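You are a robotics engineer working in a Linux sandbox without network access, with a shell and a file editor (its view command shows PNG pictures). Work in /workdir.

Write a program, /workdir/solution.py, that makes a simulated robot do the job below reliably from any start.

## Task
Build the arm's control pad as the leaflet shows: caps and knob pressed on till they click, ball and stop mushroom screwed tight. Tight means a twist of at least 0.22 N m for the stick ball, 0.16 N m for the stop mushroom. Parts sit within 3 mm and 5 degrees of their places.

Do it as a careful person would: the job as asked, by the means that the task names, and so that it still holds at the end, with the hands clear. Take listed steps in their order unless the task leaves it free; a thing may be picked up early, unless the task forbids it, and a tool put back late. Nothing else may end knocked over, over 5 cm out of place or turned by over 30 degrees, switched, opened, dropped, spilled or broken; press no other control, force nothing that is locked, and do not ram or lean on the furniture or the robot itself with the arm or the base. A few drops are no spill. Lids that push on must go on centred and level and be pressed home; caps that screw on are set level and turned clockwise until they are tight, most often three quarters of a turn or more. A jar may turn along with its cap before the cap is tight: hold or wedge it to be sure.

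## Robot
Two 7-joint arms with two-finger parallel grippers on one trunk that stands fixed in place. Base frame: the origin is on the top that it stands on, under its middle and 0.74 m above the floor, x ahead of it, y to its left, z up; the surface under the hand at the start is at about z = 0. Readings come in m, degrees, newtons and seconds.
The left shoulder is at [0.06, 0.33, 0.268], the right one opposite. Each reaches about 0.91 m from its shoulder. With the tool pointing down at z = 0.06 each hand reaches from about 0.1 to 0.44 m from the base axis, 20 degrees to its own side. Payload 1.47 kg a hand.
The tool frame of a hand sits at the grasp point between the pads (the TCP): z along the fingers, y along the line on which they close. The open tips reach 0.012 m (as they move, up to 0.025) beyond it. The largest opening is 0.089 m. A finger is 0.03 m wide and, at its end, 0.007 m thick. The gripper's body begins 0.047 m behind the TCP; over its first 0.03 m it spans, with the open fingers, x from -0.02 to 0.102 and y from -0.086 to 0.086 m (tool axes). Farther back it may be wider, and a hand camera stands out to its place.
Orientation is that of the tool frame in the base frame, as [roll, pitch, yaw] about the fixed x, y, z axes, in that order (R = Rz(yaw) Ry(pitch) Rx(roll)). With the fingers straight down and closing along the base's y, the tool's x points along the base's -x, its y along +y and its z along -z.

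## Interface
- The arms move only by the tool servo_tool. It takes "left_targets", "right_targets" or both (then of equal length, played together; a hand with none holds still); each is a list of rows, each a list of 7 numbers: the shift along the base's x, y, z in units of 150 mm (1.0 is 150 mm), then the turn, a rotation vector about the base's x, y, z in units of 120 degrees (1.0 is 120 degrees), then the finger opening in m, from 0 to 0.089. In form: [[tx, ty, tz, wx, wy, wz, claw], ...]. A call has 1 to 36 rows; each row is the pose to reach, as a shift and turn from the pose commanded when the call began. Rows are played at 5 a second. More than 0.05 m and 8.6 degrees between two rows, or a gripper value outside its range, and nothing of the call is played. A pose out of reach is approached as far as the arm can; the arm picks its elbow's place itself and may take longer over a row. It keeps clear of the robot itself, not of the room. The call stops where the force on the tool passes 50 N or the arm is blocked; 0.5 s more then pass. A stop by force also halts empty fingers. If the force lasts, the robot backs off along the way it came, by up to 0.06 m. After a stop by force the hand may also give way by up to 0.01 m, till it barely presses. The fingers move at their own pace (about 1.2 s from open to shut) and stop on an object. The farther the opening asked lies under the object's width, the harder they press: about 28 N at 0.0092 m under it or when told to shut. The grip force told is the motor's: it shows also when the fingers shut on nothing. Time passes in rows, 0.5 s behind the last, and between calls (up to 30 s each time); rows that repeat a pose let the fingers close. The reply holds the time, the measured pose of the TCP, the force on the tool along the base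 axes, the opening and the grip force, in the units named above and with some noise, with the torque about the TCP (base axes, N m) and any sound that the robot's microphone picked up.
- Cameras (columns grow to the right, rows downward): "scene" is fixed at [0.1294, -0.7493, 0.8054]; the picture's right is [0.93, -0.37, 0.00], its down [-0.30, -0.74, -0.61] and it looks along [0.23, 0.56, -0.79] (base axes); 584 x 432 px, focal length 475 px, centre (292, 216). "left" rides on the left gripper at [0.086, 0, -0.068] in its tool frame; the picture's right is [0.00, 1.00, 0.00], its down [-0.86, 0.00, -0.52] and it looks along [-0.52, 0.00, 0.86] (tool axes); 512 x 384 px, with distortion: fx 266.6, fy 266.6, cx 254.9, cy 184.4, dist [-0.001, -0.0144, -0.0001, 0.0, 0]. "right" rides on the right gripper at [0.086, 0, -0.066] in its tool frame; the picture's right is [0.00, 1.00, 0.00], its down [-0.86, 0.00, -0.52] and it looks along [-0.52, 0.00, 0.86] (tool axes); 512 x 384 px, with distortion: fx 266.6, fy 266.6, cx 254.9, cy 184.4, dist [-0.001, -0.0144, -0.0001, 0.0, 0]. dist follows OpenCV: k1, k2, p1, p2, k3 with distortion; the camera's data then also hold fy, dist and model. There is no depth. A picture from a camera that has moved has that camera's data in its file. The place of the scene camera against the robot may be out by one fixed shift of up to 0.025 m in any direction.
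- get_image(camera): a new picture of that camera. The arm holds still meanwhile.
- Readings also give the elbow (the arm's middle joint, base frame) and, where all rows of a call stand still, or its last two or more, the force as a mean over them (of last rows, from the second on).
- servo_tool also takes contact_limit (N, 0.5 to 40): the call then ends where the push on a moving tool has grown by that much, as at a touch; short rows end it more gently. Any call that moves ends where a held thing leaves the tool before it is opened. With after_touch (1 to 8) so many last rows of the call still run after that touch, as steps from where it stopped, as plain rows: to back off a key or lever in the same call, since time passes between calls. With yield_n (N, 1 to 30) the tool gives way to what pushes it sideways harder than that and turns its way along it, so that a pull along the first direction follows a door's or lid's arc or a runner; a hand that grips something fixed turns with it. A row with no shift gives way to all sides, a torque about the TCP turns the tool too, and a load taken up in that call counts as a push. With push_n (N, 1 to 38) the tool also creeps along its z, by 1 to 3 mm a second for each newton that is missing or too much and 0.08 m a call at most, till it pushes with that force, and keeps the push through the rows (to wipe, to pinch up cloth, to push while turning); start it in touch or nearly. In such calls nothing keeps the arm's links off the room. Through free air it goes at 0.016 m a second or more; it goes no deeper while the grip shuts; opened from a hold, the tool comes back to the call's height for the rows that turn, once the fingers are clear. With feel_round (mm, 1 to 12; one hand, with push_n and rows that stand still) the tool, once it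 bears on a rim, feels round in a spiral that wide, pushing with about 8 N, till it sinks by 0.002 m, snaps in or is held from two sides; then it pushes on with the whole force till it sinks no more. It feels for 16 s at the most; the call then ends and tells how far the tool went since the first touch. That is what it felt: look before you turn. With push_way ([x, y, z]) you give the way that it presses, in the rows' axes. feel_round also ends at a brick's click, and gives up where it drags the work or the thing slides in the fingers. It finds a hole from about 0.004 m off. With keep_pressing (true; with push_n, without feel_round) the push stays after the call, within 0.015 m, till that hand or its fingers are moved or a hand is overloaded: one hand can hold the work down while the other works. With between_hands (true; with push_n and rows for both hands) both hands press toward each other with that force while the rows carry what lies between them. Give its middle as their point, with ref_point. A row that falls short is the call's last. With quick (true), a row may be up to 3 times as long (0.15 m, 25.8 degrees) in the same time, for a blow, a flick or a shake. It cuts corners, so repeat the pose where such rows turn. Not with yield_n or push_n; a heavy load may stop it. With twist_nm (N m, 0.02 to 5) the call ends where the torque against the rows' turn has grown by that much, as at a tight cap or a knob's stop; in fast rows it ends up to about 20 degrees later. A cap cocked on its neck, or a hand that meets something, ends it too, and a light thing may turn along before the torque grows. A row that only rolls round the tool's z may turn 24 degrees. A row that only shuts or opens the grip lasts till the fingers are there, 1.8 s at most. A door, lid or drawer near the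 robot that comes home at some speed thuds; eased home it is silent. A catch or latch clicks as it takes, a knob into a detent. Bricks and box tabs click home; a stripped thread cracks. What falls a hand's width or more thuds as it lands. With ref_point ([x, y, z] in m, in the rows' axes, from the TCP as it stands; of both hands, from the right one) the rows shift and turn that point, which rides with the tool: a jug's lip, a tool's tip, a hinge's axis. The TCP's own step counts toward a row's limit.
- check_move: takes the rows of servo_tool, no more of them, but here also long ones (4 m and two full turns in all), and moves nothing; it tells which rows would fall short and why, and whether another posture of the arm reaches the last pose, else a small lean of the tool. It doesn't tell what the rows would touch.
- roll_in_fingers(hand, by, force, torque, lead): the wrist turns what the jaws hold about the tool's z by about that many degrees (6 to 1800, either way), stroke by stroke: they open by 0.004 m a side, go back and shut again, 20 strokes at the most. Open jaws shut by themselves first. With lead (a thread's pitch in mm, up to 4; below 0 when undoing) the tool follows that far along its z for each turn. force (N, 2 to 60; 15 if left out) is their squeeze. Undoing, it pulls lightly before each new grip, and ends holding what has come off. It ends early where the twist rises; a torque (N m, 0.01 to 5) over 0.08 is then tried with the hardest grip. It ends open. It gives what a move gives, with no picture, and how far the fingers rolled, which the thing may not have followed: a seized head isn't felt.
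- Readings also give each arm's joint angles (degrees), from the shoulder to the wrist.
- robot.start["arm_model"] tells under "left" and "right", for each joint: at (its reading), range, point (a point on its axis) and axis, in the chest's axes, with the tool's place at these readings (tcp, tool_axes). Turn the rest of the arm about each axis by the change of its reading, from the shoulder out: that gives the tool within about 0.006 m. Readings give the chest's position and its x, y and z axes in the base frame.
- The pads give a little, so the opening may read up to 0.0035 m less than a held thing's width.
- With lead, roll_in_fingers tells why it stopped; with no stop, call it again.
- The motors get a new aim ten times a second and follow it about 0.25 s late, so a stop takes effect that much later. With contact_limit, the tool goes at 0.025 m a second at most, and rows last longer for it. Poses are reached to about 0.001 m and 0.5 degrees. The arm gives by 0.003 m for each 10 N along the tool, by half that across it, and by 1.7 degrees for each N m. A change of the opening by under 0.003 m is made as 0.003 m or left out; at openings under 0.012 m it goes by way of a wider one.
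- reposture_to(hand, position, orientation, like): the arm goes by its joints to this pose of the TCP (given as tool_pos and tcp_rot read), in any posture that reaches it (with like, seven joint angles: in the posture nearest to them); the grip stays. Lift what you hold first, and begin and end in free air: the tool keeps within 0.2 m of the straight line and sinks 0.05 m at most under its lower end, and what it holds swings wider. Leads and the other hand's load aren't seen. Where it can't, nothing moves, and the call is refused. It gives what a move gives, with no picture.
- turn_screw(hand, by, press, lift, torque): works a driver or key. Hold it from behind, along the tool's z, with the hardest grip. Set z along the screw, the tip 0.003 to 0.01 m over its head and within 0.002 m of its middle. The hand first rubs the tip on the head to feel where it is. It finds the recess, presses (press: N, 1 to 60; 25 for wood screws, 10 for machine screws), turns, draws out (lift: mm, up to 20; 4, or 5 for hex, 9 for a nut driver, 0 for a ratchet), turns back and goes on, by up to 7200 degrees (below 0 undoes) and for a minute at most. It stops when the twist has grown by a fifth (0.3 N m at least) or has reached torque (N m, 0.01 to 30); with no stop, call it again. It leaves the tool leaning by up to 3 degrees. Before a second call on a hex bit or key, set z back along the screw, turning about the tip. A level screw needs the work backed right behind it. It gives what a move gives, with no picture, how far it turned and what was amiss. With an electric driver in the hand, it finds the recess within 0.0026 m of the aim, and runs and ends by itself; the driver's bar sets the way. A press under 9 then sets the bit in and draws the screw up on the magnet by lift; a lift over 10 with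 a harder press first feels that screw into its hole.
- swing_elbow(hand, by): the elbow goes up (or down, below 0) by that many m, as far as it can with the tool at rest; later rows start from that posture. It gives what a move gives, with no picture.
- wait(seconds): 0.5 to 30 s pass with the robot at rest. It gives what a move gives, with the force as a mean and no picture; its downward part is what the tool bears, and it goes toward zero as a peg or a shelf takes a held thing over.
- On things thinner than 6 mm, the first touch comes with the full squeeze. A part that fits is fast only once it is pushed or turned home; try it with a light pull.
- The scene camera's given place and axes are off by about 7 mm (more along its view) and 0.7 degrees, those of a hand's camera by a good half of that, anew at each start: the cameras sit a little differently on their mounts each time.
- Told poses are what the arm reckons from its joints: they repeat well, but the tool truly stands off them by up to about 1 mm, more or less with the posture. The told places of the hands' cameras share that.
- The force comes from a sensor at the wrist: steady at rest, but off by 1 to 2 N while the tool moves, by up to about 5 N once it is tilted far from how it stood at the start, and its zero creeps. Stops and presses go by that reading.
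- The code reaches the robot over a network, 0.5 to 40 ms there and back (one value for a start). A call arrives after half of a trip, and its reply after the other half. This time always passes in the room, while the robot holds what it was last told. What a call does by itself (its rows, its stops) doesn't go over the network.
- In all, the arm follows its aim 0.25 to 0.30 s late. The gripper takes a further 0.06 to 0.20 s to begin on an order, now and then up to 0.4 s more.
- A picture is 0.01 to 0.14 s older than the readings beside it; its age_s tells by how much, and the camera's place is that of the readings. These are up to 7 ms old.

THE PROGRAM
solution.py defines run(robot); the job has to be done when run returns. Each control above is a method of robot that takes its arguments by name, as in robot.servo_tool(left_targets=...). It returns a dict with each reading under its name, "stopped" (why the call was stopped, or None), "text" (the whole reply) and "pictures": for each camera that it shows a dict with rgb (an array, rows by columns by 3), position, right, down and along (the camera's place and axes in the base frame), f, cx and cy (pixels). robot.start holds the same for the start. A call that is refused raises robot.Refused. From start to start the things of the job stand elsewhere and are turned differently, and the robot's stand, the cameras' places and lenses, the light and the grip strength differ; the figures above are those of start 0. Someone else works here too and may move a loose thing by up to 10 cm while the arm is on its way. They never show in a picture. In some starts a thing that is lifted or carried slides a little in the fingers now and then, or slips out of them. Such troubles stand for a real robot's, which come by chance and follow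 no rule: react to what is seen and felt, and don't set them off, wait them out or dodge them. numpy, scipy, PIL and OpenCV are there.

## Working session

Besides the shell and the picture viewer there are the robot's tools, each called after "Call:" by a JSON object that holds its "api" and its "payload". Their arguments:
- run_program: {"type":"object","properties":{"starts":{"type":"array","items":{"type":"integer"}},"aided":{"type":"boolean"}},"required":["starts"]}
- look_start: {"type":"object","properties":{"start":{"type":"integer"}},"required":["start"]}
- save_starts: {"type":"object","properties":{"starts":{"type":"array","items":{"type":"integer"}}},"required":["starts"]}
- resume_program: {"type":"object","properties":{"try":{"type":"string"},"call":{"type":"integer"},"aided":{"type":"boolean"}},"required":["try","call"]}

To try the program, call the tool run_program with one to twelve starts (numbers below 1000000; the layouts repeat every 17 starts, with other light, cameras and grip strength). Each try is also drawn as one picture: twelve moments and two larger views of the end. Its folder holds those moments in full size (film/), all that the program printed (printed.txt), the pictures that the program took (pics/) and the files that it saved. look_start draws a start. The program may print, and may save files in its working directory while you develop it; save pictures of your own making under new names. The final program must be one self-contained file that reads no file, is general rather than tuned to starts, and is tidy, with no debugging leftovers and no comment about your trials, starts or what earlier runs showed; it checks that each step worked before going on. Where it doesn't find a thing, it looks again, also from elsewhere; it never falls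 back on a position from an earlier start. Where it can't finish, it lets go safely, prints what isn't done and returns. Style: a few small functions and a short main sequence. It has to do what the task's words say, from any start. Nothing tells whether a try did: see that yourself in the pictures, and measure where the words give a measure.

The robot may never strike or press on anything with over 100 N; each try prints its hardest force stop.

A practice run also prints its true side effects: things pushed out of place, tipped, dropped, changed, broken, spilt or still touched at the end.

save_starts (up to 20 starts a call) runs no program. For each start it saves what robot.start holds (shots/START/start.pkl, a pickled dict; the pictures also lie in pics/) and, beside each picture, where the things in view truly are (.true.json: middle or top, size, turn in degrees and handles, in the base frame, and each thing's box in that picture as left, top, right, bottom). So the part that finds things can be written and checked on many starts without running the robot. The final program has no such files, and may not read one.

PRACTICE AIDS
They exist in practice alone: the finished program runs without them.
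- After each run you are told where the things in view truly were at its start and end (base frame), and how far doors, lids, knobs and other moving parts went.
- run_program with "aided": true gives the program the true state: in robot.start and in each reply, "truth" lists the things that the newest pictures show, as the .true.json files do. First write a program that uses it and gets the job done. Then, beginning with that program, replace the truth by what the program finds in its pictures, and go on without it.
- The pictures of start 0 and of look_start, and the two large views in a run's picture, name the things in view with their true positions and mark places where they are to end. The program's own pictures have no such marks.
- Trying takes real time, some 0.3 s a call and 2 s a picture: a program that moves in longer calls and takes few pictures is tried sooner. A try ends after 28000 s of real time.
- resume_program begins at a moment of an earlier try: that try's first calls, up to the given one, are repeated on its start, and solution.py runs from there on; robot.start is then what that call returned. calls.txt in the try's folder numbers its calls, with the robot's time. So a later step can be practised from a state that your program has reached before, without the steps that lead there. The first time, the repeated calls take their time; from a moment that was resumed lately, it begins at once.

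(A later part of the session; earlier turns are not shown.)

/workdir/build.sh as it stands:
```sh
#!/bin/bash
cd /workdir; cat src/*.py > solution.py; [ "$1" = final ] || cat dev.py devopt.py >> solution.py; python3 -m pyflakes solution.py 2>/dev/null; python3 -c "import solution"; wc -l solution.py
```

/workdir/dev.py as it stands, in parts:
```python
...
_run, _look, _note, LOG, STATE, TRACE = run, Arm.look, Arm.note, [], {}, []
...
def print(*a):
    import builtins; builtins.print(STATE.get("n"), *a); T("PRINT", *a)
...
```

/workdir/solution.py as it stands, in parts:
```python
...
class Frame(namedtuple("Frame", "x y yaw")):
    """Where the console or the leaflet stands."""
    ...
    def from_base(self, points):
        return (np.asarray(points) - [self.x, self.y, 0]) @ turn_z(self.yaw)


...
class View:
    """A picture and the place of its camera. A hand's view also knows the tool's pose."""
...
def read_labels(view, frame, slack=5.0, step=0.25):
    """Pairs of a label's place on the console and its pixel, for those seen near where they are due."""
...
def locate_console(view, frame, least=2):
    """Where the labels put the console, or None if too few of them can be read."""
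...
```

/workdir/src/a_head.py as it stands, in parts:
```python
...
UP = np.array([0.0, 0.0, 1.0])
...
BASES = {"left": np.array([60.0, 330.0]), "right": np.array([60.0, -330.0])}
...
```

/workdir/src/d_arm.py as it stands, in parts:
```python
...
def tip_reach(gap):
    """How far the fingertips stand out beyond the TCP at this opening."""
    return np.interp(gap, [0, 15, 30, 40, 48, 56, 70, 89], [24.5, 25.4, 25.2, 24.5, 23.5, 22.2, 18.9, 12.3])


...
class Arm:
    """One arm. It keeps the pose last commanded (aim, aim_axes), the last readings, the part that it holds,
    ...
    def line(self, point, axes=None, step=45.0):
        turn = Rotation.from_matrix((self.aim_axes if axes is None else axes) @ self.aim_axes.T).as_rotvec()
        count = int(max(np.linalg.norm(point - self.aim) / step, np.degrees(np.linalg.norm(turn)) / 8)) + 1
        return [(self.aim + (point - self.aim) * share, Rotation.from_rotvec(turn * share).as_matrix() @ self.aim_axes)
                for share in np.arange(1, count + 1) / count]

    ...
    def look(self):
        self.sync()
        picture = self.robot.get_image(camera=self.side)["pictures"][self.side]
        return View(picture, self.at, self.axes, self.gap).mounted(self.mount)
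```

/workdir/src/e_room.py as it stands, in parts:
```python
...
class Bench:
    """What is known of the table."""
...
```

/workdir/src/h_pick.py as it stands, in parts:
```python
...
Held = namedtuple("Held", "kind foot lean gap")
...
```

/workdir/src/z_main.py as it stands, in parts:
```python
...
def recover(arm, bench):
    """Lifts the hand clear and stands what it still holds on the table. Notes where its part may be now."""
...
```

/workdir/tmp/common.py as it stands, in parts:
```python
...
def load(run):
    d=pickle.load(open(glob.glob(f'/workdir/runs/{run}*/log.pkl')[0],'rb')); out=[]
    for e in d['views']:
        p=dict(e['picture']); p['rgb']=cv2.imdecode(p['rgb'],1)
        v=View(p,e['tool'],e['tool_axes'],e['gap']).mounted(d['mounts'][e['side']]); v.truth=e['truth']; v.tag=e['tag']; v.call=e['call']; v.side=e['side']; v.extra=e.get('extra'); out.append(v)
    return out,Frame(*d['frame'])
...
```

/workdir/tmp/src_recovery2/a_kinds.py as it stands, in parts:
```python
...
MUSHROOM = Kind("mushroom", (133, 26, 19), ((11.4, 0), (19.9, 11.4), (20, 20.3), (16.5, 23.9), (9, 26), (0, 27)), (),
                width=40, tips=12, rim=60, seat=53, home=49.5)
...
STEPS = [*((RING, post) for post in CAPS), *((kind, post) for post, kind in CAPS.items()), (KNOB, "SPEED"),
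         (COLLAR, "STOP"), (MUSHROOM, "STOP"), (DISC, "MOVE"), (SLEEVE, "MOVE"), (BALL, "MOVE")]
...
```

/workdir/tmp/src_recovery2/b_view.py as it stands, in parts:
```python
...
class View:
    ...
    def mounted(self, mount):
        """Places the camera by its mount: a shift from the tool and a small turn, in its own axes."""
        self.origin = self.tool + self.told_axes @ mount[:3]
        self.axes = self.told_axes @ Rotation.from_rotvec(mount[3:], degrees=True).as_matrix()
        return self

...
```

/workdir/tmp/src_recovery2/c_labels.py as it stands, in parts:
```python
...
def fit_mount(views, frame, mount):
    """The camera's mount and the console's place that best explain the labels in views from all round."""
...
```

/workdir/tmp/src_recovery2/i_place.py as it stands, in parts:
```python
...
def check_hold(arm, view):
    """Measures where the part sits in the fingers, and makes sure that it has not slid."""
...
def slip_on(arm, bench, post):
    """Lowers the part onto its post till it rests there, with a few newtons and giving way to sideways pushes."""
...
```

View /workdir/runs/054_start6022/film.png

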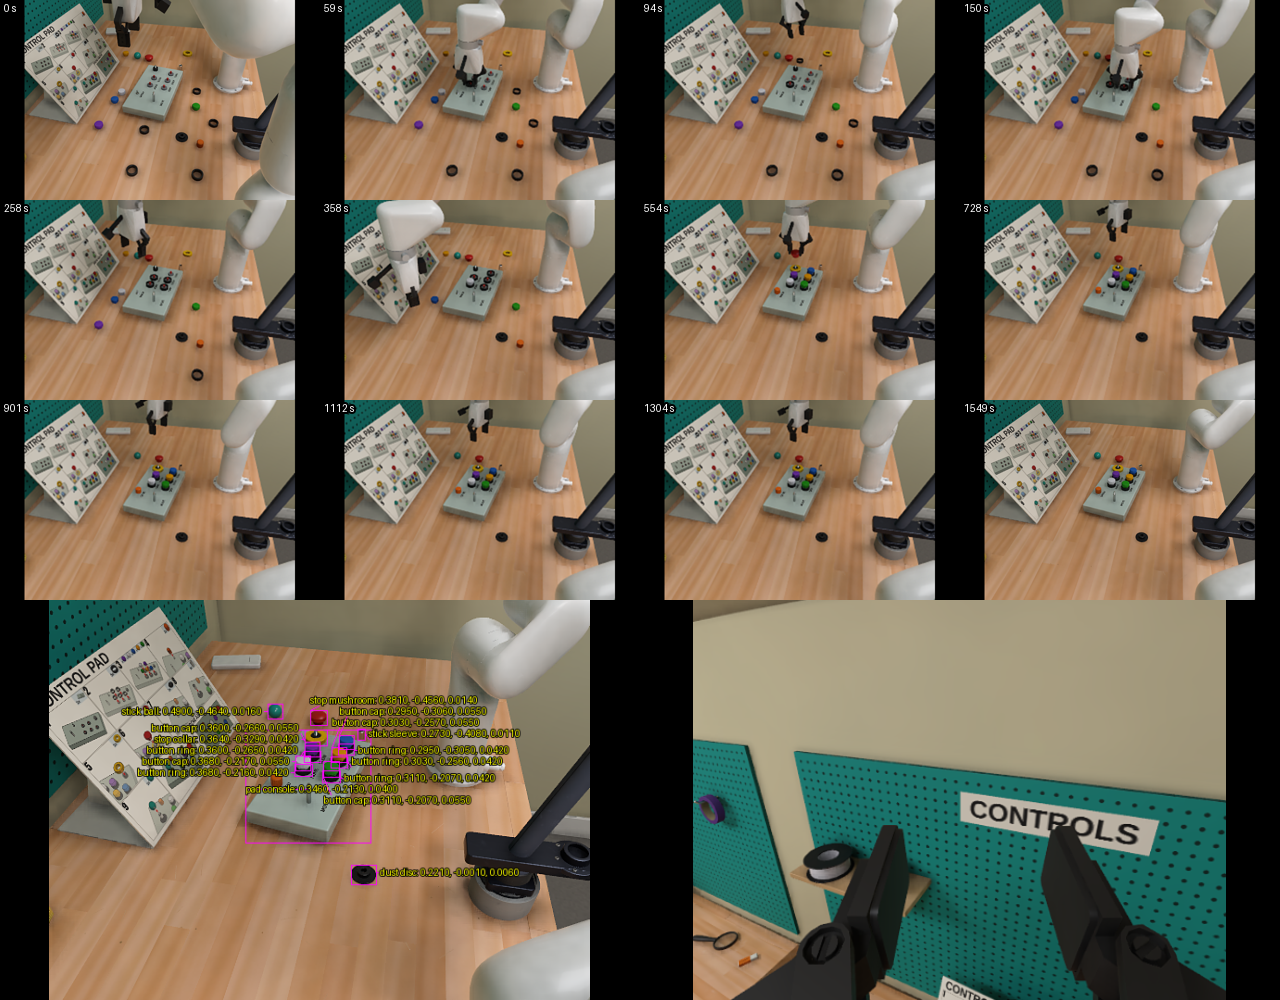

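```bash
cd /workdir; cat src/c_labels.py; cat tmp/t81.py; cat runs/054_start6022/printed.txt | head -30; ls runs/054_start6022/pics | tr '\n' ' ' | head -c 1200; echo; cat runs/054_start6022/pics/$(ls runs/054_start6022/pics | grep json | tail -1)
```

```text
# ---------------------------------------------------------------- reading the console's labels

@lru_cache(None)
def drawn(word, step):
    """The ink of a printed label, with step mm to the pixel and rows along v."""
    widths = [next(width for letters, width in LETTER_WIDTHS.items() if letter in letters) for letter in word]
    widths = np.array(widths) * min(1.0, 35.7 / sum(widths)) * 40
    sheet, left = np.zeros((450, 1610), np.float32), 805 - widths.sum() / 2
    for letter, width in zip(word, widths):
        glyph = cv2.putText(np.zeros((200, 200), np.uint8), letter, (40, 150), cv2.FONT_HERSHEY_SIMPLEX, 4, 1, 16)
        x, y, w, h = cv2.boundingRect(glyph)
        inset = 0 if letter in "TVW" else 24
        first, last = round(left + inset), round(left + width - inset)
        sheet[71:379, first:last] = cv2.resize(glyph[y:y + h, x:x + w].astype(np.float32), (last - first, 308))
        left += width
    small = cv2.resize(sheet[::-1], grid(LABEL_HALF, step).shape[1::-1], interpolation=cv2.INTER_AREA)
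    return cv2.GaussianBlur(small, (0, 0), 1.6)


def ink(view, frame, middle, half, step):
    """How much darker than its surroundings each point of a piece of the console's top looks."""
    pixels = view.project(frame.to_base(grid(half, step) + [*middle, TOP]))
    grey = view.sample(pixels).mean(-1) + 1
    size = int(5 / step) | 1
    paper = cv2.morphologyEx(cv2.GaussianBlur(grey, (0, 0), 0.5 / step), cv2.MORPH_CLOSE, np.ones((size, size)))
    return (1 - grey / cv2.blur(paper, (size, size))) * view.inside(pixels)


def summit(scores):
    """The highest score and its place from the middle, as columns and rows with fractions."""
    row, column = np.unravel_index(scores[1:-1, 1:-1].argmax(), np.array(scores.shape) - 2)
    near = scores[row:row + 3, column:column + 3]
    fraction = [np.clip((a - c) / min(2 * (a - 2 * b + c), -1e-6), -1, 1) for a, b, c in (near[1], near[:, 1])]
    return near[1, 1], np.array([column, row]) + 1 + fraction - (np.array(scores.shape[::-1]) - 1) / 2


def read_labels(view, frame, slack=5.0, step=0.25):
    """Pairs of a label's place on the console and its pixel, for those seen near where they are due."""
    found = []
    for word, place in LABELS.items():
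        if view.inside(view.project(frame.to_base(grid(LABEL_HALF, 5.0) + [*place, TOP]))).all():
            patch = ink(view, frame, place, LABEL_HALF + slack, step)
            score, shift = summit(cv2.matchTemplate(patch, drawn(word, step), cv2.TM_CCOEFF_NORMED))
            if score > 0.78:
                found.append(([*place, TOP], view.project(frame.to_base([*(place + shift * step), TOP]))))
    return found


def search_labels(view, frame, reach=130, turn=30):
    """The place near the given one where the pattern of all labels fits best."""
    pattern = np.zeros(grid(HALF, 1.0).shape[:2], np.float32)
    for word, place in LABELS.items():
        label = drawn(word, 1.0)
        column, row = np.round(place + HALF - LABEL_HALF).astype(int)
        pattern[row:row + label.shape[0], column:column + label.shape[1]] = label
    pattern -= cv2.GaussianBlur(pattern, (0, 0), 6)
    found = []
    for change in np.arange(-turn, turn + 1, 1.5):
        turned = frame._replace(yaw=frame.yaw + change)
        patch = np.clip(ink(view, turned, (0, 0), HALF + reach, 1.0), 0, 0.4)
        score, shift = summit(cv2.matchTemplate(patch, pattern, cv2.TM_CCORR))
        found.append((score, Frame(*turned.to_base([*shift, 0])[:2], turned.yaw)))
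    return max(found)[1]


def misfit(view, frame, labels):
    return np.ravel([view.project(frame.to_base(place)) - pixel for place, pixel in labels])


def locate_console(view, frame, least=2):
    """Where the labels put the console, or None if too few of them can be read."""
    labels = read_labels(view, frame)
    if len(labels) < least:
        frame = search_labels(view, frame)
        labels = read_labels(view, frame)
    if len(labels) < least:
        return None
    fit = least_squares(lambda x: np.r_[misfit(view, Frame(*x), labels), 0.2 * (x[2] - frame.yaw)], frame,
                        loss="soft_l1", f_scale=0.3)
    return Frame(*fit.x)


def fit_mount(views, frame, mount):
    """The camera's mount and the console's place that best explain the labels in views from all round."""
    def errors(x):
        parts = [misfit(view.mounted(x[3:]), Frame(*x[:3]), labels) for view, labels in sights]
        return np.concatenate(parts + [0.02 * (x[3:] - mount)])

    x = np.r_[frame, mount]
    for slack in (12.0, 3.0):
        sights = [(view, read_labels(view.mounted(x[3:]), Frame(*x[:3]), slack)) for view in views]
        fit = least_squares(errors, x, loss="soft_l1", f_scale=0.4)
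        x = fit.x
    if sum(len(labels) > 1 for _, labels in sights) < 0.7 * len(views) or np.median(np.abs(fit.fun)) > 0.5:
        raise Trouble("the views of the console do not agree")
    return Frame(*x[:3]), x[3:]
import sys,glob,cv2,numpy as np,json
d=sys.argv[1]; ims=[]
for n in eval(sys.argv[2]):
    f=glob.glob(f'runs/{d}/pics/{n:03d}_*.png')[0]; a=cv2.imread(f); j=json.load(open(f.replace('.png','.json')))
    cv2.putText(a,f"{n} {np.round(np.array(j['position'])*1000).astype(int)}",(4,24),0,.7,(0,255,255),2); ims.append(cv2.resize(a,(400,300),interpolation=cv2.INTER_AREA))
while len(ims)%4: ims.append(0*ims[0])
cv2.imwrite('tmp/a.png',np.vstack([np.hstack(ims[i:i+4]) for i in range(0,len(ims),4)]))
Trying again: the ring has moved in the fingers.
Trying again: the mushroom does not go onto the STOP post.
Trying again: the mushroom does not go onto the STOP post.
Trying again: the mushroom is no longer in the fingers.
Trying again: the mushroom does not go onto the STOP post.
Trying again: the mushroom does not go onto the STOP post.
Trying again: the mushroom does not go onto the STOP post.
Trying again: the mushroom does not go onto the STOP post.
Trying again: the mushroom does not go onto the STOP post.
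Trying again: the mushroom does not go onto the STOP post.
Trying again: the mushroom does not go onto the STOP post.
Trying again: the mushroom does not go onto the STOP post.
Trying again: the mushroom does not go onto the STOP post.
Stopped: the mushroom does not get home on the STOP post. Not done: mushroom on STOP, dust disc on MOVE, sleeve on MOVE, ball on MOVE
000_left.json 000_left.png 000_right.json 000_right.png 000_scene.json 000_scene.png 001_scene.json 001_scene.png 007_right.json 007_right.png 010_right.json 010_right.png 012_right.json 012_right.png 014_right.json 014_right.png 016_right.json 016_right.png 019_right.json 019_right.png 021_right.json 021_right.png 023_right.json 023_right.png 025_right.json 025_right.png 029_right.json 029_right.png 031_right.json 031_right.png 037_right.json 037_right.png 054_right.json 054_right.png 058_right.json 058_right.png 060_right.json 060_right.png 067_right.json 067_right.png 078_right.json 078_right.png 080_right.json 080_right.png 087_right.json 087_right.png 1013_right.json 1013_right.png 1020_right.json 1020_right.png 1023_right.json 1023_right.png 1025_right.json 1025_right.png 1027_right.json 1027_right.png 1029_right.json 1029_right.png 102_right.json 102_right.png 1032_right.json 1032_right.png 1034_right.json 1034_right.png 1036_right.json 1036_right.png 1038_right.json 1038_right.png 1041_right.json 1041_right.png 1043_right.json 1043_right.png 1048_right.json 1048_right.png 106_right.json 106_right.png 1074_right.json 1074_right.png 108_right.json 108_right.png 114_right.json
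{"position": [0.3838, -0.2404, 0.2079], "right": [0.9909, -0.1343, 0.0029], "down": [-0.1165, -0.8477, 0.5176], "along": [-0.067, -0.5133, -0.8556], "f": 266.6, "cx": 254.9, "cy": 184.4, "fy": 266.6, "dist": [-0.001, -0.0144, -0.0001, 0.0, 0], "model": "radial", "age_s": 0.041}
```

```bash
cd /workdir; cat src/b_view.py src/d_arm.py; cat dev.py
```

```text
# ---------------------------------------------------------------- pictures

class View:
    """A picture and the place of its camera. A hand's view also knows the tool's pose."""

    def __init__(self, picture, tool=None, tool_axes=None, gap=None):
        self.rgb = picture["rgb"].astype(np.float32)
        self.focal = np.array([picture["f"], picture.get("fy", picture["f"])])
        self.centre = np.array([picture["cx"], picture["cy"]])
        self.dist = picture.get("dist", np.zeros(5))
        self.told_axes = Rotation.from_matrix(np.array([picture[k] for k in ("right", "down", "along")]).T).as_matrix()
        self.origin, self.axes = np.array(picture["position"]) * 1000, self.told_axes
        self.tool, self.tool_axes, self.gap = tool, tool_axes, gap

    def mounted(self, mount):
        """Places the camera by its mount: a shift from the tool and a small turn, in its own axes."""
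        self.origin = self.tool + self.told_axes @ mount[:3]
        self.axes = self.told_axes @ Rotation.from_rotvec(mount[3:], degrees=True).as_matrix()
        return self

    def project(self, points):
        local = (np.asarray(points) - self.origin) @ self.axes
        depth = np.maximum(local[..., 2], 1e-3)
        x, y = local[..., 0] / depth, local[..., 1] / depth
        r2 = np.minimum(x * x + y * y, 2.5)
        k1, k2, p1, p2, k3 = self.dist
        gain = 1 + r2 * (k1 + r2 * (k2 + r2 * k3)) + 2 * (p1 * y + p2 * x)
        return np.stack([x * gain + p2 * r2, y * gain + p1 * r2], -1) * self.focal + self.centre

    def inside(self, pixels, margin=1):
        return ((pixels >= margin) & (pixels <= np.array(self.rgb.shape[1::-1]) - 1 - margin)).all(-1)

    def sample(self, pixels, image=None):
        pixels = np.clip(pixels, -1e4, 1e4).astype(np.float32)
        return cv2.remap(self.rgb if image is None else image, pixels[..., 0], pixels[..., 1], cv2.INTER_LINEAR)


def warmth(rgb):
    """High on the wooden table, near zero on grey things."""
    return (rgb[..., 0] - rgb[..., 2]) / (rgb.sum(-1) + 20)


def guess_consoles(view, step=5.0, count=4):
    """Likely places of the console in a wide view: a grey rectangle with table all round it."""
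    middle = np.array([350.0, 0.0, TOP - 10])
    box = (np.abs(grid(HALF + 30, step)[..., :2]) <= HALF).all(-1)
    kernel = np.where(box, 1 / box.sum(), -1 / (~box).sum())
    found = []
    for yaw in range(-180, 1, 4):
        points = grid((520, 520), step) @ turn_z(yaw).T + middle
        pixels = view.project(points)
        seen, rgb = view.inside(pixels), view.sample(pixels)
        warm = warmth(rgb)
        grey = np.clip(2 - 3 * warm / np.percentile(warm[seen], 70), 0, 1)
        score = cv2.filter2D(np.where(seen, grey, 0.5), -1, kernel) * (np.linalg.norm(points - middle, axis=-1) < 380)
        best = np.unravel_index(score.argmax(), score.shape)
        found.append((score[best], Frame(*points[best][:2], yaw)))
    frames = []
    for _, frame in sorted(found, reverse=True):
        if all(np.hypot(frame.x - f.x, frame.y - f.y) > 50 or abs(frame.yaw - f.yaw) > 15 for f in frames):
            frames.append(frame)
    return frames[:count]


# ---------------------------------------------------------------- moving an arm

def pointing(heading, lean):
    """The tool's axes when its camera looks toward this bearing and the fingers lean that way by so much."""
    return Rotation.from_euler("ZY", [heading, 180 - lean], degrees=True).as_matrix()


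class Pose(namedtuple("Pose", "radius azimuth height roll lean")):
    """A tool pose as seen from the arm's base. At roll 0 the camera looks outward. At lean 0 the fingers
    point down; above 0 they point the way that the camera looks."""

    def cartesian(self, base, back=0.0):
        """The tool's point and axes, drawn back along the fingers by so much."""
        axes = pointing(self.azimuth + self.roll, self.lean)
        return np.r_[base + self.radius * unit(self.azimuth), self.height] - back * axes[:, 2], axes


def tip_reach(gap):
    """How far the fingertips stand out beyond the TCP at this opening."""
    return np.interp(gap, [0, 15, 30, 40, 48, 56, 70, 89], [24.5, 25.4, 25.2, 24.5, 23.5, 22.2, 18.9, 12.3])


class Chain:
    """The joints of an arm, from the shoulder to the wrist."""

    def __init__(self, start, side):
        model = start["arm_model"][side]
        self.rest, self.axes, self.limits = (np.array(model[key]) for key in ("at", "axis", "range"))
        self.points = (np.vstack([model["point"], model["tcp"]]) + start["chest position"]) * 1000
        self.tool_axes, self.sense = np.transpose(model["tool_axes"]), np.sign(self.axes[:, 2])

    def forward(self, joints):
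        """At these angles: the points of the joints and, last, of the tool; the joints' axes; the tool's axes."""
        turns = Rotation.from_rotvec(self.axes * (joints - self.rest)[:, None], degrees=True).as_matrix()
        turns = np.array(list(accumulate(turns, np.matmul)))
        steps = np.einsum("kij,kj->ki", turns, np.diff(self.points, axis=0))
        points = np.cumsum([self.points[0], *steps], axis=0)
        return points, np.einsum("kij,kj->ki", turns, self.axes), turns[-1] @ self.tool_axes

    def solve(self, pose, swivel=0):
        """The angles for a pose with the wrist bent and the elbow up, swung aside by the swivel, or None."""
        def errors(joints):
            points, _, reached = self.forward(joints)
            return np.r_[points[-1] - point, 200 * (reached - axes).ravel(), joints[2] - swivel]

        point, axes = pose.cartesian(self.points[0, :2])
        guess = [self.sense[0] * pose.azimuth, -20, swivel, 130, 0, 70, self.sense[6] * (pose.roll - 180)]
        fit = least_squares(errors, guess, method="lm", x_scale=1.0, xtol=1e-4, max_nfev=200)
        allowed = (self.limits[:, 0] + 1 < fit.x) & (fit.x < self.limits[:, 1] - 1) & (abs(fit.x - guess) < 110)
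        return fit.x if fit.cost < 0.1 and allowed.all() and fit.x[5] > STRETCHED else None

    def links(self, joints):
        """Balls, as x, y, z and radius, that hold the upper arm and the forearm."""
        points, axes, _ = self.forward(joints)
        shoulder, upper, elbow, wrist = points[1:5]
        knuckle = wrist + (elbow - wrist) @ axes[4] * axes[4]
        middles = np.vstack([np.linspace(shoulder, upper, 5), elbow, np.linspace(knuckle, wrist, 6)])
        sides = np.linspace(50, 35, len(middles))[:, None] * axes[3]
        return np.c_[np.vstack([middles + sides, middles - sides]), np.full(2 * len(middles), 60)]


class Arm:
    """One arm. It keeps the pose last commanded (aim, aim_axes), the last readings, the part that it holds,
    and whether that part has clicked and how far it has been rolled."""

    def __init__(self, robot, side):
        self.robot, self.side, self.base = robot, side, BASES[side]
        self.chain, self.other = Chain(robot.start, side), None
        self.opening, self.held, self.clicked, self.rolled = WIDE, None, False, 0
        self.note(robot.start)
        self.sync()
        first = View(robot.start["pictures"][side])
        self.mount = np.r_[(first.origin - self.at) @ first.axes, 0, 0, 0]

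    def note(self, reply):
        def reading(name):
            return np.array(reply[f"{self.side}_{name}"], float)

        self.at = reading("tool_pos") * 1000
        self.axes = Rotation.from_euler("xyz", reading("tcp_rot"), degrees=True).as_matrix()
        self.force, self.torque = reading("wrist_force"), reading("ft_torque")
        self.gap, self.joints, self.stopped = reading("finger_gap") * 1000, reading("joint angles"), reply["stopped"]
        self.clicked |= "snap" in reply["text"] or "click" in reply["text"]
        self.rolled += reply.get("fingers rolled", 0)

    def sync(self):
        """Counts further moves from where the tool reads."""
        self.aim, self.aim_axes = self.at, self.axes

    def pose_at(self, point, roll, lean=0.0):
        outward = point[:2] - self.base
        return Pose(np.linalg.norm(outward), bearing(outward), point[2], roll, lean)

    def pose(self):
        """The pose last commanded, with the roll counted as the wrist is wound."""
        roll = bearing(self.aim_axes[:, 1]) - 90 - bearing(self.aim[:2] - self.base)
        by_wrist = 180 + self.chain.sense[6] * self.joints[6]
        lean = bearing(-self.aim_axes[2, ::-2])
        return self.pose_at(self.aim, by_wrist + (roll - by_wrist + 180) % 360 - 180, lean)

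    def rows(self, path):
        """The targets of servo_tool for (point, axes) rows."""
        rows, last = [], np.zeros(3)
        for point, axes in path:
            turn = Rotation.from_matrix(axes @ self.aim_axes.T).as_rotvec(degrees=True)
            if np.linalg.norm(turn - last) > 180:
                turn *= 1 - 360 / max(np.linalg.norm(turn), 1)
            rows.append([*(point - self.aim) / 150, *turn / 120, self.opening / 1000])
            last = turn
        return {f"{self.side}_targets": rows}

    def check_held(self):
        if self.held and self.gap < self.held.gap - 5:
            raise Trouble(f"the {self.held.kind.name} is no longer in the fingers")

    def play(self, path, **options):
        """Plays (point, axes) rows. Tells whether the tool got to the last of them."""
        path = path if options else path + path[-1:]
        for first in range(0, len(path), 36):
            rows = path[first:first + 36]
            self.note(self.robot.servo_tool(**self.rows(rows), **options))
            self.aim, self.aim_axes = np.array(rows[-1][0], float), rows[-1][1]
            self.check_held()
            turned = Rotation.from_matrix(self.axes @ self.aim_axes.T).magnitude() > 0.05
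            if self.stopped or turned or "push_n" in options or np.linalg.norm(self.at - self.aim) > 12:
                self.sync()
                return False
        return True

    def line(self, point, axes=None, step=45.0):
        turn = Rotation.from_matrix((self.aim_axes if axes is None else axes) @ self.aim_axes.T).as_rotvec()
        count = int(max(np.linalg.norm(point - self.aim) / step, np.degrees(np.linalg.norm(turn)) / 8)) + 1
        return [(self.aim + (point - self.aim) * share, Rotation.from_rotvec(turn * share).as_matrix() @ self.aim_axes)
                for share in np.arange(1, count + 1) / count]

    def move(self, point, axes=None, step=45.0, **options):
        return self.play(self.line(point, axes, step), **options)

    def shift(self, way, step=45.0, **options):
        return self.move(self.aim + way, step=step, **options)

    def hold(self, rows=1, **options):
        return self.play([(self.aim, self.aim_axes)] * rows, **options)

    def grip(self, opening):
        self.opening = float(np.clip(opening, 0, WIDE))
        if abs(self.gap - self.opening) > 1:
            self.hold()

    def swing(self, joints, point, axes):
        """Goes by the joints to a pose of the tool. An arm that meets something on such a way isn't sent again."""
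        angles = Rotation.from_matrix(axes).as_euler("xyz", degrees=True)
        self.note(self.robot.reposture_to(hand=self.side, position=list(point / 1000), orientation=list(angles),
                                          like=list(joints)))
        self.sync()
        self.check_held()
        if self.stopped:
            failure = Trouble if "held thing" in self.stopped else Hopeless
            raise failure(f"the {self.side} arm was stopped on its way ({self.stopped})")

    def look(self):
        self.sync()
        picture = self.robot.get_image(camera=self.side)["pictures"][self.side]
        return View(picture, self.at, self.axes, self.gap).mounted(self.mount)


# ======== dev wrapper
import pickle as _pk, traceback as _tb, time as _time
np.set_printoptions(suppress=True, precision=2, linewidth=170)
_run, _look, _note, LOG, STATE, TRACE = run, Arm.look, Arm.note, [], {}, []
TIMES = {}
def _stack(skip=2):
    return "/".join([f.name for f in _tb.extract_stack()[:-skip] if f.name not in ("run", "<module>", "g", "play", "move", "<genexpr>", "do_step", "_lk", "_fp", "_ds", "main", "_run_code", "_run_module_as_main", "mount_part", "slip_on", "hold", "shift", "travel", "route", "swing", "_ds")][-3:])
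def T(*a): TRACE.append(" ".join(str(x) for x in a))
def print(*a):
    import builtins; builtins.print(STATE.get("n"), *a); T("PRINT", *a)
class _Spy:
    def __init__(s, robot): s.r = robot; s.n = 0
    def __getattr__(s, k):
        f = getattr(s.r, k)
        if k in ("start", "Refused"): return f
        def g(**kw):
            t0 = _time.time()
            try: r = f(**kw)
            except s.r.Refused as e: T("refused", k, str(e)[:60], np.round(kw.get("like", 0)), np.round(kw.get("position", 0), 3), "from", "" ); s.n += 1; raise
            TIMES[k] = TIMES.get(k, 0) + np.array([1, _time.time() - t0]); s.n += 1; STATE["last"] = r; STATE["n"] = s.n
            if r.get("time_s", 0) > STATE.get("limit", 1750): raise RuntimeError("dev time guard")
            if k == "check_move":
                if "every row is in reach" not in r["text"]: T(s.n, "?", _stack(1), r["text"].split("(", 1)[-1][:50])
            elif k != "get_image":
                side = kw.get("hand") or ("left" if "left_targets" in kw else "right"); a = STATE.get(side); b = STATE.get("bench")
                R = Rotation.from_euler("xyz", r[side + "_tcp_rot"], degrees=True).as_matrix(); p = np.array(r[side + "_tool_pos"]) * 1000
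                if a and a.held: p = p + R @ a.held.foot
                if b and b.frame: p = b.frame.from_base(p)
                heard = [x for x in r["text"].split("\n") if "heard" in x or "leant" in x or "left the" in x]
                T(s.n, f"{r['time_s']:.0f}", side[0], _stack(1), "F" if a and a.held else "T", p.round(1), "f", (np.array(r[side + "_wrist_force"]) @ R * [1, 1, -1]).round(1), "tz", round(r[side + "_ft_torque"][2], 2),
                  "g", round(r[side + "_finger_gap"] * 1000, 1), "tilt", round(np.degrees(np.arccos(min(1, -R[2, 2]))), 1), *[f"{x[:7]}={y}" for x, y in kw.items() if "targets" not in x and x not in ("hand", "position", "orientation", "like")], (r["stopped"] or "").replace(side + " hand", "").replace("the force on the tool changed", "touch").replace("stopped in ", "")[:70], *heard,
                  " | ".join(x for x in r["text"].split("\n") if not x.startswith(("left_", "right_", "time_s", "chest", "truth", "heard", "stopped")))[:300])
                if k == "reposture_to":
                    dj = np.array(r[side + "_joint angles"]) - kw["like"]; T("      J", np.round(r[side + "_joint angles"]), "off", (np.array(r[side + "_tool_pos"]) - kw["position"]) * 1000)
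                    if abs(dj).max() > 25 and not r["stopped"]: print("posture differs", np.round(kw["like"]), dj.round())
                if any(w in r["text"] for w in ("leant", "thud", "crack", "left the tool")): print(">", heard[:1], "at", p.round())
            return r
        return g
def _lk(self):
    v = _look(self); r = STATE["last"]
    p = dict(r["pictures"][self.side]); p["rgb"] = cv2.imencode(".png", p["rgb"])[1]
    LOG.append(dict(picture=p, tool=v.tool, tool_axes=v.tool_axes, gap=v.gap, truth=r.get("truth"), side=self.side, call=STATE["n"], tag=_stack(),
                    extra=dict(frame=tuple(STATE["bench"].frame or ()), step=STATE.get("step"), leaflet=tuple(STATE["bench"].leaflet), held=self.held and (self.held.kind.name, self.held.foot))))
    T(STATE["n"], "LOOK", len(LOG) - 1, LOG[-1]["tag"])
    return v
Arm.look = _lk
_binit, _ainit, _fit, _step = Bench.__init__, Arm.__init__, fit_part, do_step
def _bi(self, *a):
    _binit(self, *a)
    if "find_console" in _stack(1): STATE["bench"] = self
def _ai(self, *a): _ainit(self, *a); STATE[self.side] = self
def _fp(view, kind, foot, *a):
    out = _fit(view, kind, foot, *a)
    if "judge" not in _stack(1): T("   FIT", _stack(1), kind.name, "shift(tool)", ((out[0] - foot) @ view.tool_axes).round(2), "in tool", ((out[0] - view.tool) @ view.tool_axes).round(2), "share", round(out[1], 2))
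    return out
def _ds(arm, bench, kind, post):
    STATE["step"] = (kind.name, post); T("==== STEP", kind.name, post, np.array(bench.frame)); return _step(arm, bench, kind, post)
Bench.__init__, Arm.__init__, fit_part, do_step = _bi, _ai, _fp, _ds
def run(robot):
    t0 = _time.time()
    for side in BASES:
        if side not in robot.start.setdefault("pictures", {}): robot.start["pictures"][side] = robot.get_image(camera=side)["pictures"][side]
    try: _run(_Spy(robot))
    except Exception: print(_tb.format_exc()[-300:])
    _pk.dump(dict(views=LOG, frame=tuple(STATE["bench"].frame or ()), mounts={s: STATE[s].mount for s in BASES if s in STATE}), open("log.pkl", "wb"))
    open("trace.txt", "w").write("\n".join(TRACE) + "\n")
    print({k: v.round().tolist() for k, v in TIMES.items()}, "cpu", round(_time.process_time()), "pictures", len(LOG), "real", round(_time.time() - t0), "sim", round(STATE["last"].get("time_s", 0)))
def _watch(name):
    f = globals()[name]
    def g(*a):
        r = f(*a)
        T("   RESULT", name, r)
        if not r and name != "sits_on": print("!!", name, "failed", STATE.get("step"))
        return r
    globals()[name] = g
for _n in ("fasten", "sits_on"): _watch(_n)
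```

```bash
cd /workdir; export OMP_NUM_THREADS=1; cat > tmp/t85.py <<'E'
import sys,glob,json,cv2,numpy as np,pickle
sys.path.insert(0,'/workdir')
from solution import *
d=sys.argv[1]
def pic(f):
    j=json.load(open(f)); j['rgb']=cv2.imread(f.replace('.json','.png'))[...,::-1].copy(); return j
fs=sorted(glob.glob(f'runs/{d}/pics/*_right.json'),key=lambda f:int(f.split('/')[-1].split('_')[0]))
fr=Frame(352,-212,-97)
for f in fs:
    n=int(f.split('/')[-1].split('_')[0]); v=View(pic(f))
    if abs(v.origin[2]-207)<3 and n>500:
        loc=fr.from_base(v.origin)
        if abs(loc[0])>260 or abs(loc[1])>100: continue
        L=read_labels(v,fr); r=locate_console(v,fr)
        print(n,loc.round(),[tuple(p[:2]) for p,_ in L],None if r is None else np.round(r,2))
E
python3 tmp/t85.py 054_start6022
```

```text
503 [ 25.  35. 208.] [] None
529 [159.  92. 209.] [] None
533 [ 25.  35. 208.] [] None
563 [ 25.  35. 208.] [] None
589 [159.  91. 208.] [] None
595 [ 25.  35. 209.] [] None
624 [ 25.  36. 208.] [] None
650 [159.  92. 208.] [] None
656 [ 24.  35. 208.] [] None
685 [ 25.  36. 209.] [] None
711 [160.  92. 208.] [] None
717 [ 25.  35. 208.] [] None
746 [ 25.  35. 208.] [] None
772 [160.  92. 208.] [] None
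778 [ 25.  35. 208.] [] None
807 [ 25.  35. 209.] [] None
832 [160.  91. 209.] [] None
838 [ 24.  35. 208.] [] None
867 [ 25.  35. 208.] [] None
893 [161.  92. 208.] [] None
899 [ 24.  35. 208.] [] None
928 [ 24.  35. 209.] [] None
953 [159.  92. 208.] [] None
959 [ 24.  35. 208.] [] None
988 [ 24.  35. 208.] [] None
1013 [161.  92. 209.] [] None
1020 [ 24.  35. 207.] [] None
1048 [ 25.  36. 208.] [(50, -3)] None
1074 [160.  91. 208.] [] None
```

```bash
cd /workdir; export OMP_NUM_THREADS=1; sed -i 's/and n>500/and n>0/' tmp/t85.py; python3 tmp/t85.py 054_start6022 | head -60; python3 tmp/t81.py 054_start6022 "[503,533,563,1048]"; python3 - <<'E'
import cv2,numpy as np
a=[cv2.imread(f'/workdir/runs/054_start6022/pics/{n:03d}_right.png') for n in (503,533,563,1048)]
cv2.imwrite('/workdir/tmp/a.png',cv2.resize(np.vstack([np.hstack(a[:2]),np.hstack(a[2:])]),None,fx=1.4,fy=1.4))
E
```

```text
37 [-87.  23. 207.] [] [ 360.31 -207.8   -97.55]
54 [-87.  23. 208.] [] [ 360.86 -207.7   -97.21]
87 [-36.  23. 208.] [] [ 359.48 -206.35  -97.16]
102 [-37.  23. 208.] [] [ 359.43 -206.21  -97.14]
114 [-88. -35. 208.] [] [ 362.9  -206.61  -95.97]
130 [-87. -35. 208.] [] [ 362.87 -208.51  -97.54]
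144 [-38. -35. 208.] [] [ 361.89 -206.58  -96.92]
153 [-36. -35. 208.] [] [ 361.08 -206.26  -97.09]
185 [-37. -34. 208.] [] [ 361.96 -206.19  -96.9 ]
196 [-37. -35. 208.] [] [ 361.14 -206.4   -97.02]
235 [ 12. -35. 208.] [] [ 361.18 -206.06  -97.11]
248 [ 12. -35. 208.] [] [ 361.12 -205.95  -97.19]
259 [-86.  24. 208.] [] [ 360.67 -207.71  -97.51]
273 [-86.  24. 209.] [] [ 361.08 -207.76  -97.6 ]
284 [-36.  23. 208.] [] [ 360.46 -207.78  -97.68]
297 [-37.  23. 209.] [] [ 360.48 -207.99  -97.64]
308 [-88. -34. 208.] [] [ 363.22 -206.89  -95.96]
322 [-87. -35. 208.] [] [ 362.72 -208.41  -97.48]
333 [-37. -35. 208.] [] [ 361.97 -206.2   -96.91]
346 [-36. -35. 209.] [] [ 361.47 -206.58  -97.08]
357 [ 13. -35. 208.] [] [ 361.01 -206.21  -97.17]
371 [ 13. -35. 208.] [] [ 361.12 -205.63  -97.15]
383 [ 26.  53. 208.] [] None
406 [ 24.  52. 208.] [] None
417 [ 25.  36. 209.] [] None
431 [ 25.  36. 208.] [] None
442 [ 25.  35. 208.] [] None
467 [159.  91. 208.] [] None
474 [ 24.  35. 208.] [(50, -3)] None
503 [ 25.  35. 208.] [] None
529 [159.  92. 209.] [] None
533 [ 25.  35. 208.] [] None
563 [ 25.  35. 208.] [] None
589 [159.  91. 208.] [] None
595 [ 25.  35. 209.] [] None
624 [ 25.  36. 208.] [] None
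650 [159.  92. 208.] [] None
656 [ 24.  35. 208.] [] None
685 [ 25.  36. 209.] [] None
711 [160.  92. 208.] [] None
717 [ 25.  35. 208.] [] None
746 [ 25.  35. 208.] [] None
772 [160.  92. 208.] [] None
778 [ 25.  35. 208.] [] None
807 [ 25.  35. 209.] [] None
832 [160.  91. 209.] [] None
838 [ 24.  35. 208.] [] None
867 [ 25.  35. 208.] [] None
893 [161.  92. 208.] [] None
899 [ 24.  35. 208.] [] None
928 [ 24.  35. 209.] [] None
953 [159.  92. 208.] [] None
959 [ 24.  35. 208.] [] None
988 [ 24.  35. 208.] [] None
1013 [161.  92. 209.] [] None
1020 [ 24.  35. 207.] [] None
1048 [ 25.  36. 208.] [(50, -3)] None
1074 [160.  91. 208.] [] None
```

View /workdir/tmp/a.png

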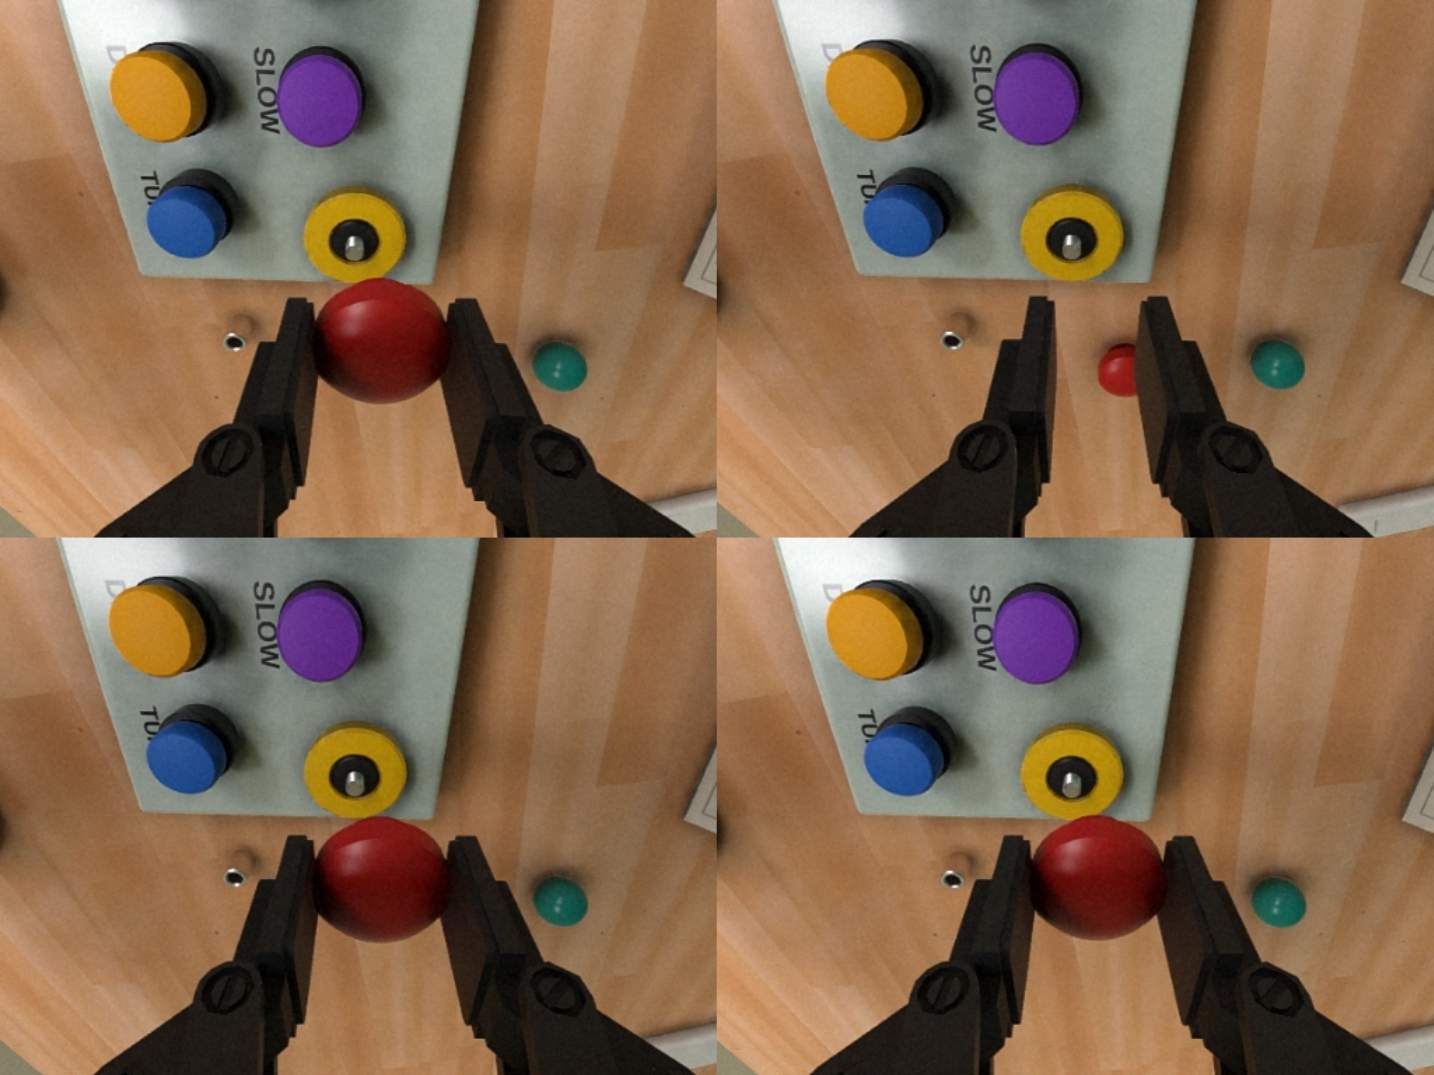

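```bash
cd /workdir; export OMP_NUM_THREADS=1; python3 - <<'E'
import cv2,numpy as np,json
ims=[]
for n in (417,431,442,474,503,533):
    a=cv2.imread(f'/workdir/runs/054_start6022/pics/{n:03d}_right.png'); j=json.load(open(f'/workdir/runs/054_start6022/pics/{n:03d}_right.json'))
    cv2.putText(a,f"{n} {np.round(np.array(j['position'])*1000,1)}",(4,370),0,.6,(0,255,255),2); cv2.line(a,(272,0),(272,384),(255,255,0),1); ims.append(a)
cv2.imwrite('/workdir/tmp/a.png',np.vstack([np.hstack(ims[:3]),np.hstack(ims[3:])]))
E
awk '$1>=355 && $1<=470' runs/054_start6022/calls.txt | awk '{printf "%s:%s:%s  ", $1,$2,substr($4,1,5)}'; echo; ls runs/054_start6022/pics | grep png | sort -n | awk -F_ '$1>=400 && $1<=510' | tr '\n' ' '
```

```text
355:491.1:servo  356:492.1:servo  357:493.4:servo  358:494.3:servo  359:495.8:servo  360:497.7:servo  361:499.8:servo  362:500.7:servo  363:501.9:servo  364:502.6:repos  365:502.6:get_i  366:505.1:repos  367:507.0:repos  368:508.9:servo  369:508.9:get_i  370:510.9:servo  371:510.9:get_i  372:514.0:servo  373:515.6:servo  374:516.9:servo  375:519.3:repos  376:519.3:get_i  377:524.5:servo  378:525.4:servo  379:526.3:servo  380:527.2:servo  381:528.2:servo  382:529.1:servo  383:530.0:servo  384:531.8:servo  385:532.7:servo  386:533.8:servo  387:534.9:servo  388:535.7:repos  389:535.7:get_i  390:542.2:repos  391:543.6:servo  392:543.6:get_i  393:545.4:servo  394:545.4:get_i  395:548.5:servo  396:550.2:servo  397:551.6:servo  398:553.9:repos  399:553.9:get_i  400:558.7:servo  401:560.4:servo  402:561.3:servo  403:562.3:servo  404:563.2:servo  405:564.1:servo  406:565.1:servo  407:566.0:servo  408:566.9:servo  409:567.9:servo  410:568.8:servo  411:569.7:servo  412:570.6:servo  413:571.6:servo  414:572.5:servo  415:573.4:servo  416:574.3:servo  417:575.3:servo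  418:576.2:servo  419:577.1:servo  420:578.1:servo  421:579.0:servo  422:580.1:servo  423:582.9:repos  424:582.9:get_i  425:589.6:servo  426:591.0:servo  427:592.4:servo  428:593.7:servo  429:594.9:repos  430:594.9:get_i  431:600.5:servo  432:605.5:repos  433:605.5:get_i  434:608.1:repos  435:608.1:get_i  436:610.6:repos  437:610.6:get_i  438:613.1:repos  439:613.1:get_i  440:618.9:repos  441:622.2:repos  442:622.2:get_i  443:624.7:repos  444:624.8:get_i  445:627.3:repos  446:627.3:get_i  447:629.8:repos  448:629.8:get_i  449:638.7:repos  450:640.0:servo  451:640.0:get_i  452:641.6:servo  453:641.6:get_i  454:644.7:servo  455:646.2:servo  456:647.5:servo  457:649.9:repos  458:649.9:get_i  459:654.7:servo  460:655.6:servo  461:656.6:servo  462:657.5:servo  463:658.4:servo  464:659.4:servo  465:660.3:servo  466:661.2:servo  467:662.1:servo  468:663.1:servo  469:664.0:servo  470:664.9:servo  
406_right.png 410_right.png 412_right.png 417_right.png 431_right.png 434_right.png 436_right.png 442_right.png 467_right.png 474_right.png 477_right.png 479_right.png 481_right.png 483_right.png 487_right.png 489_right.png 491_right.png 493_right.png 496_right.png 498_right.png 503_right.png 
```

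View /workdir/tmp/a.png

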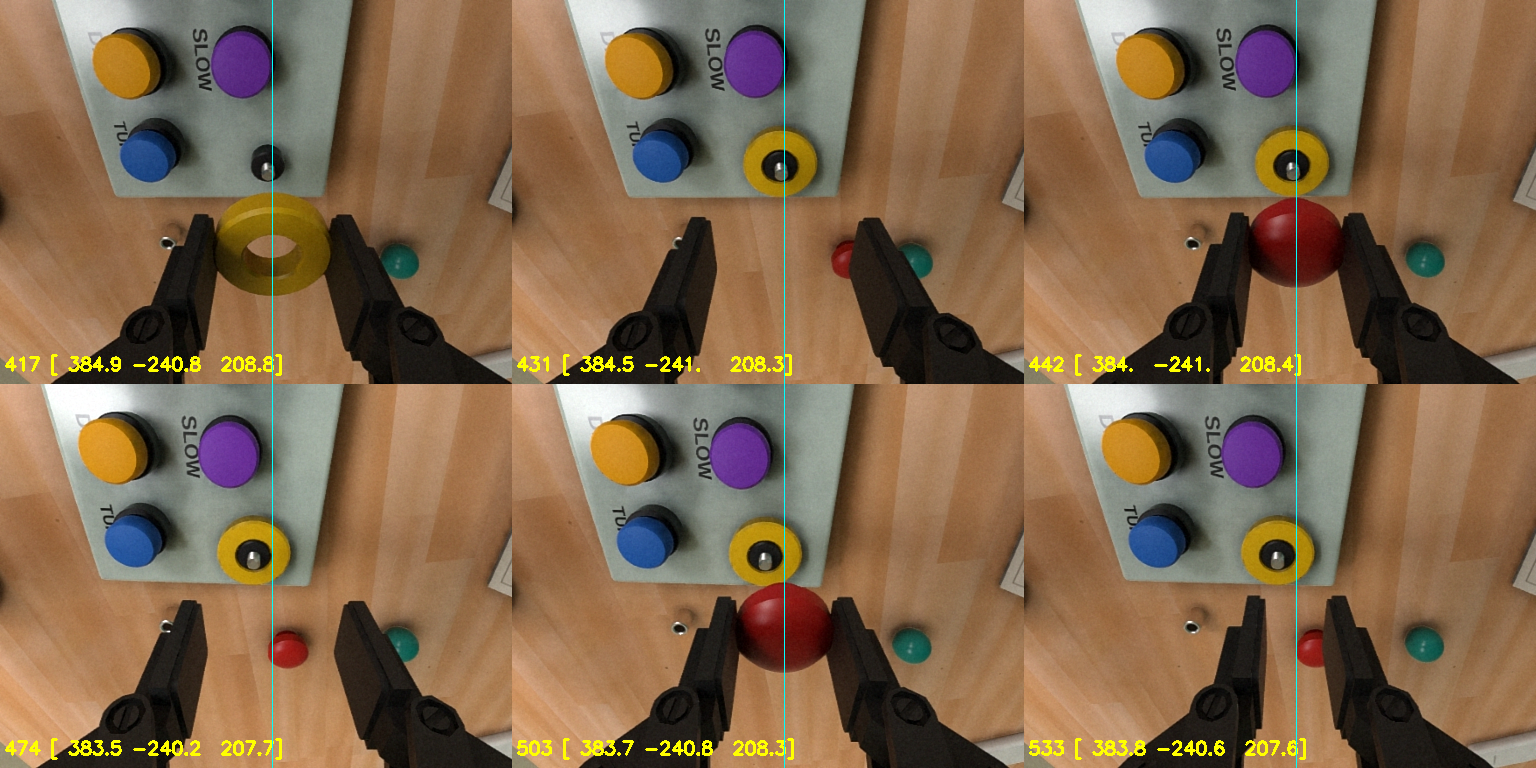

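```bash
cd /workdir; export OMP_NUM_THREADS=1; cat tmp/drops.py; ls runs | tail -50 | tr '\n' ' '; cat > devopt.py <<'E'
import glob as _glob, json as _json
def _run(robot):
    arms = [Arm(robot, side) for side in BASES]; arms[0].other, arms[1].other = arms[::-1]; arm = arms[1]
    def old(n):
        f = f"/workdir/runs/054_start6022/pics/{n:03d}_right"; j = _json.load(open(f + ".json")); j["rgb"] = cv2.imread(f + ".png")[..., ::-1].copy()
        v = View(j); v.tool = v.origin - v.told_axes @ nominal; return v
    nominal = arm.mount[:3].copy()
    frame, arm.mount = fit_mount([old(n) for n in (10, 12, 14, 16, 19, 21, 23, 25)], Frame(352, -212, -97), arm.mount)
    for n in (371, 383, 406, 417, 431, 442):
        got = locate_console(old(n).mounted(arm.mount), frame); frame = got or frame; print(n, got and np.round(got, 2))
    bench = STATE["bench"] = Bench(frame); bench.done = STEPS[:12]
    print("mount", arm.mount, "at", frame.from_base(arm.at))
    arm.opening = 25; arm.held = Held(MUSHROOM, (12 + tip_reach(40)) * UP, 0, arm.gap)
    check_hold(arm, arm.look())
    try: slip_on(arm, bench, "STOP")
    except Trouble as e: print(e)
    arm.look(); recover(arm, bench); arm.look()
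    import builtins; builtins.print("\n".join(TRACE))
E
./build.sh; grep -n "get_image" runs/054_start6022/calls.txt | awk '$1+0>385 && $1+0<435'
```

```text
exec(open('/workdir/tmp/common.py').read())
import os
def all_drops(pattern='045_start*'):
    out=[]
    for r in sorted(glob.glob('/workdir/runs/'+pattern)):
        if not os.path.exists(r+'/drops.pkl'): continue
        V,f=load(os.path.basename(r))
        for d in pickle.load(open(r+'/drops.pkl','rb')):
            d['run']=r[-3:]; d['F']=V[slice(*d['far'])]; d['N']=V[slice(*d['near'])]; d['K']=KINDN[d['kind']]
            if not d['F']: continue
            d['B']=Bench(Frame(*d['F'][0].extra['frame'])); d['B'].leaflet=Frame(*d['F'][0].extra['leaflet']); d['c']=np.array(d['truth']['centre'])*1000; d['tilt']=d['truth']['tilt']
            d['B'].parts=[Part(KINDN[n],p,1) for n,p in d['parts']]
            out.append(d)
    return out
def crop(v,c,half=45,size=190):
    s=v.focal[0]/np.linalg.norm(c-v.origin)*half; p=v.project(c)
    M=np.array([[size/2/s,0,size/2-p[0]*size/2/s],[0,size/2/s,size/2-p[1]*size/2/s]])
    return cv2.warpAffine(bgr(v),M,(size,size),flags=cv2.INTER_CUBIC),M
048_start710 048_start711 048_start712 049_start801 049_start802 049_start803 049_start804 049_start805 049_start806 050_start801 050_start804 050_start807 050_start808 050_start809 050_start810 051_start808 051_start809 051_start811 051_start812 051_start813 051_start814 051_start815 052_start811 052_start814 052_start817 052_start822 053_start6006 053_start6007 053_start6008 053_start6009 053_start6010 053_start6011 053_start6012 053_start6013 053_start6014 053_start6015 053_start6016 053_start6017 054_start6018 054_start6019 054_start6020 054_start6021 054_start6022 054_start6023 054_start6024 054_start6025 054_start6026 054_start6027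 054_start6028 054_start6029 1745 solution.py
389:389 535.7 s get_image
392:392 543.6 s get_image
394:394 545.4 s get_image
399:399 553.9 s get_image
424:424 582.9 s get_image
430:430 594.9 s get_image
433:433 605.5 s get_image
```

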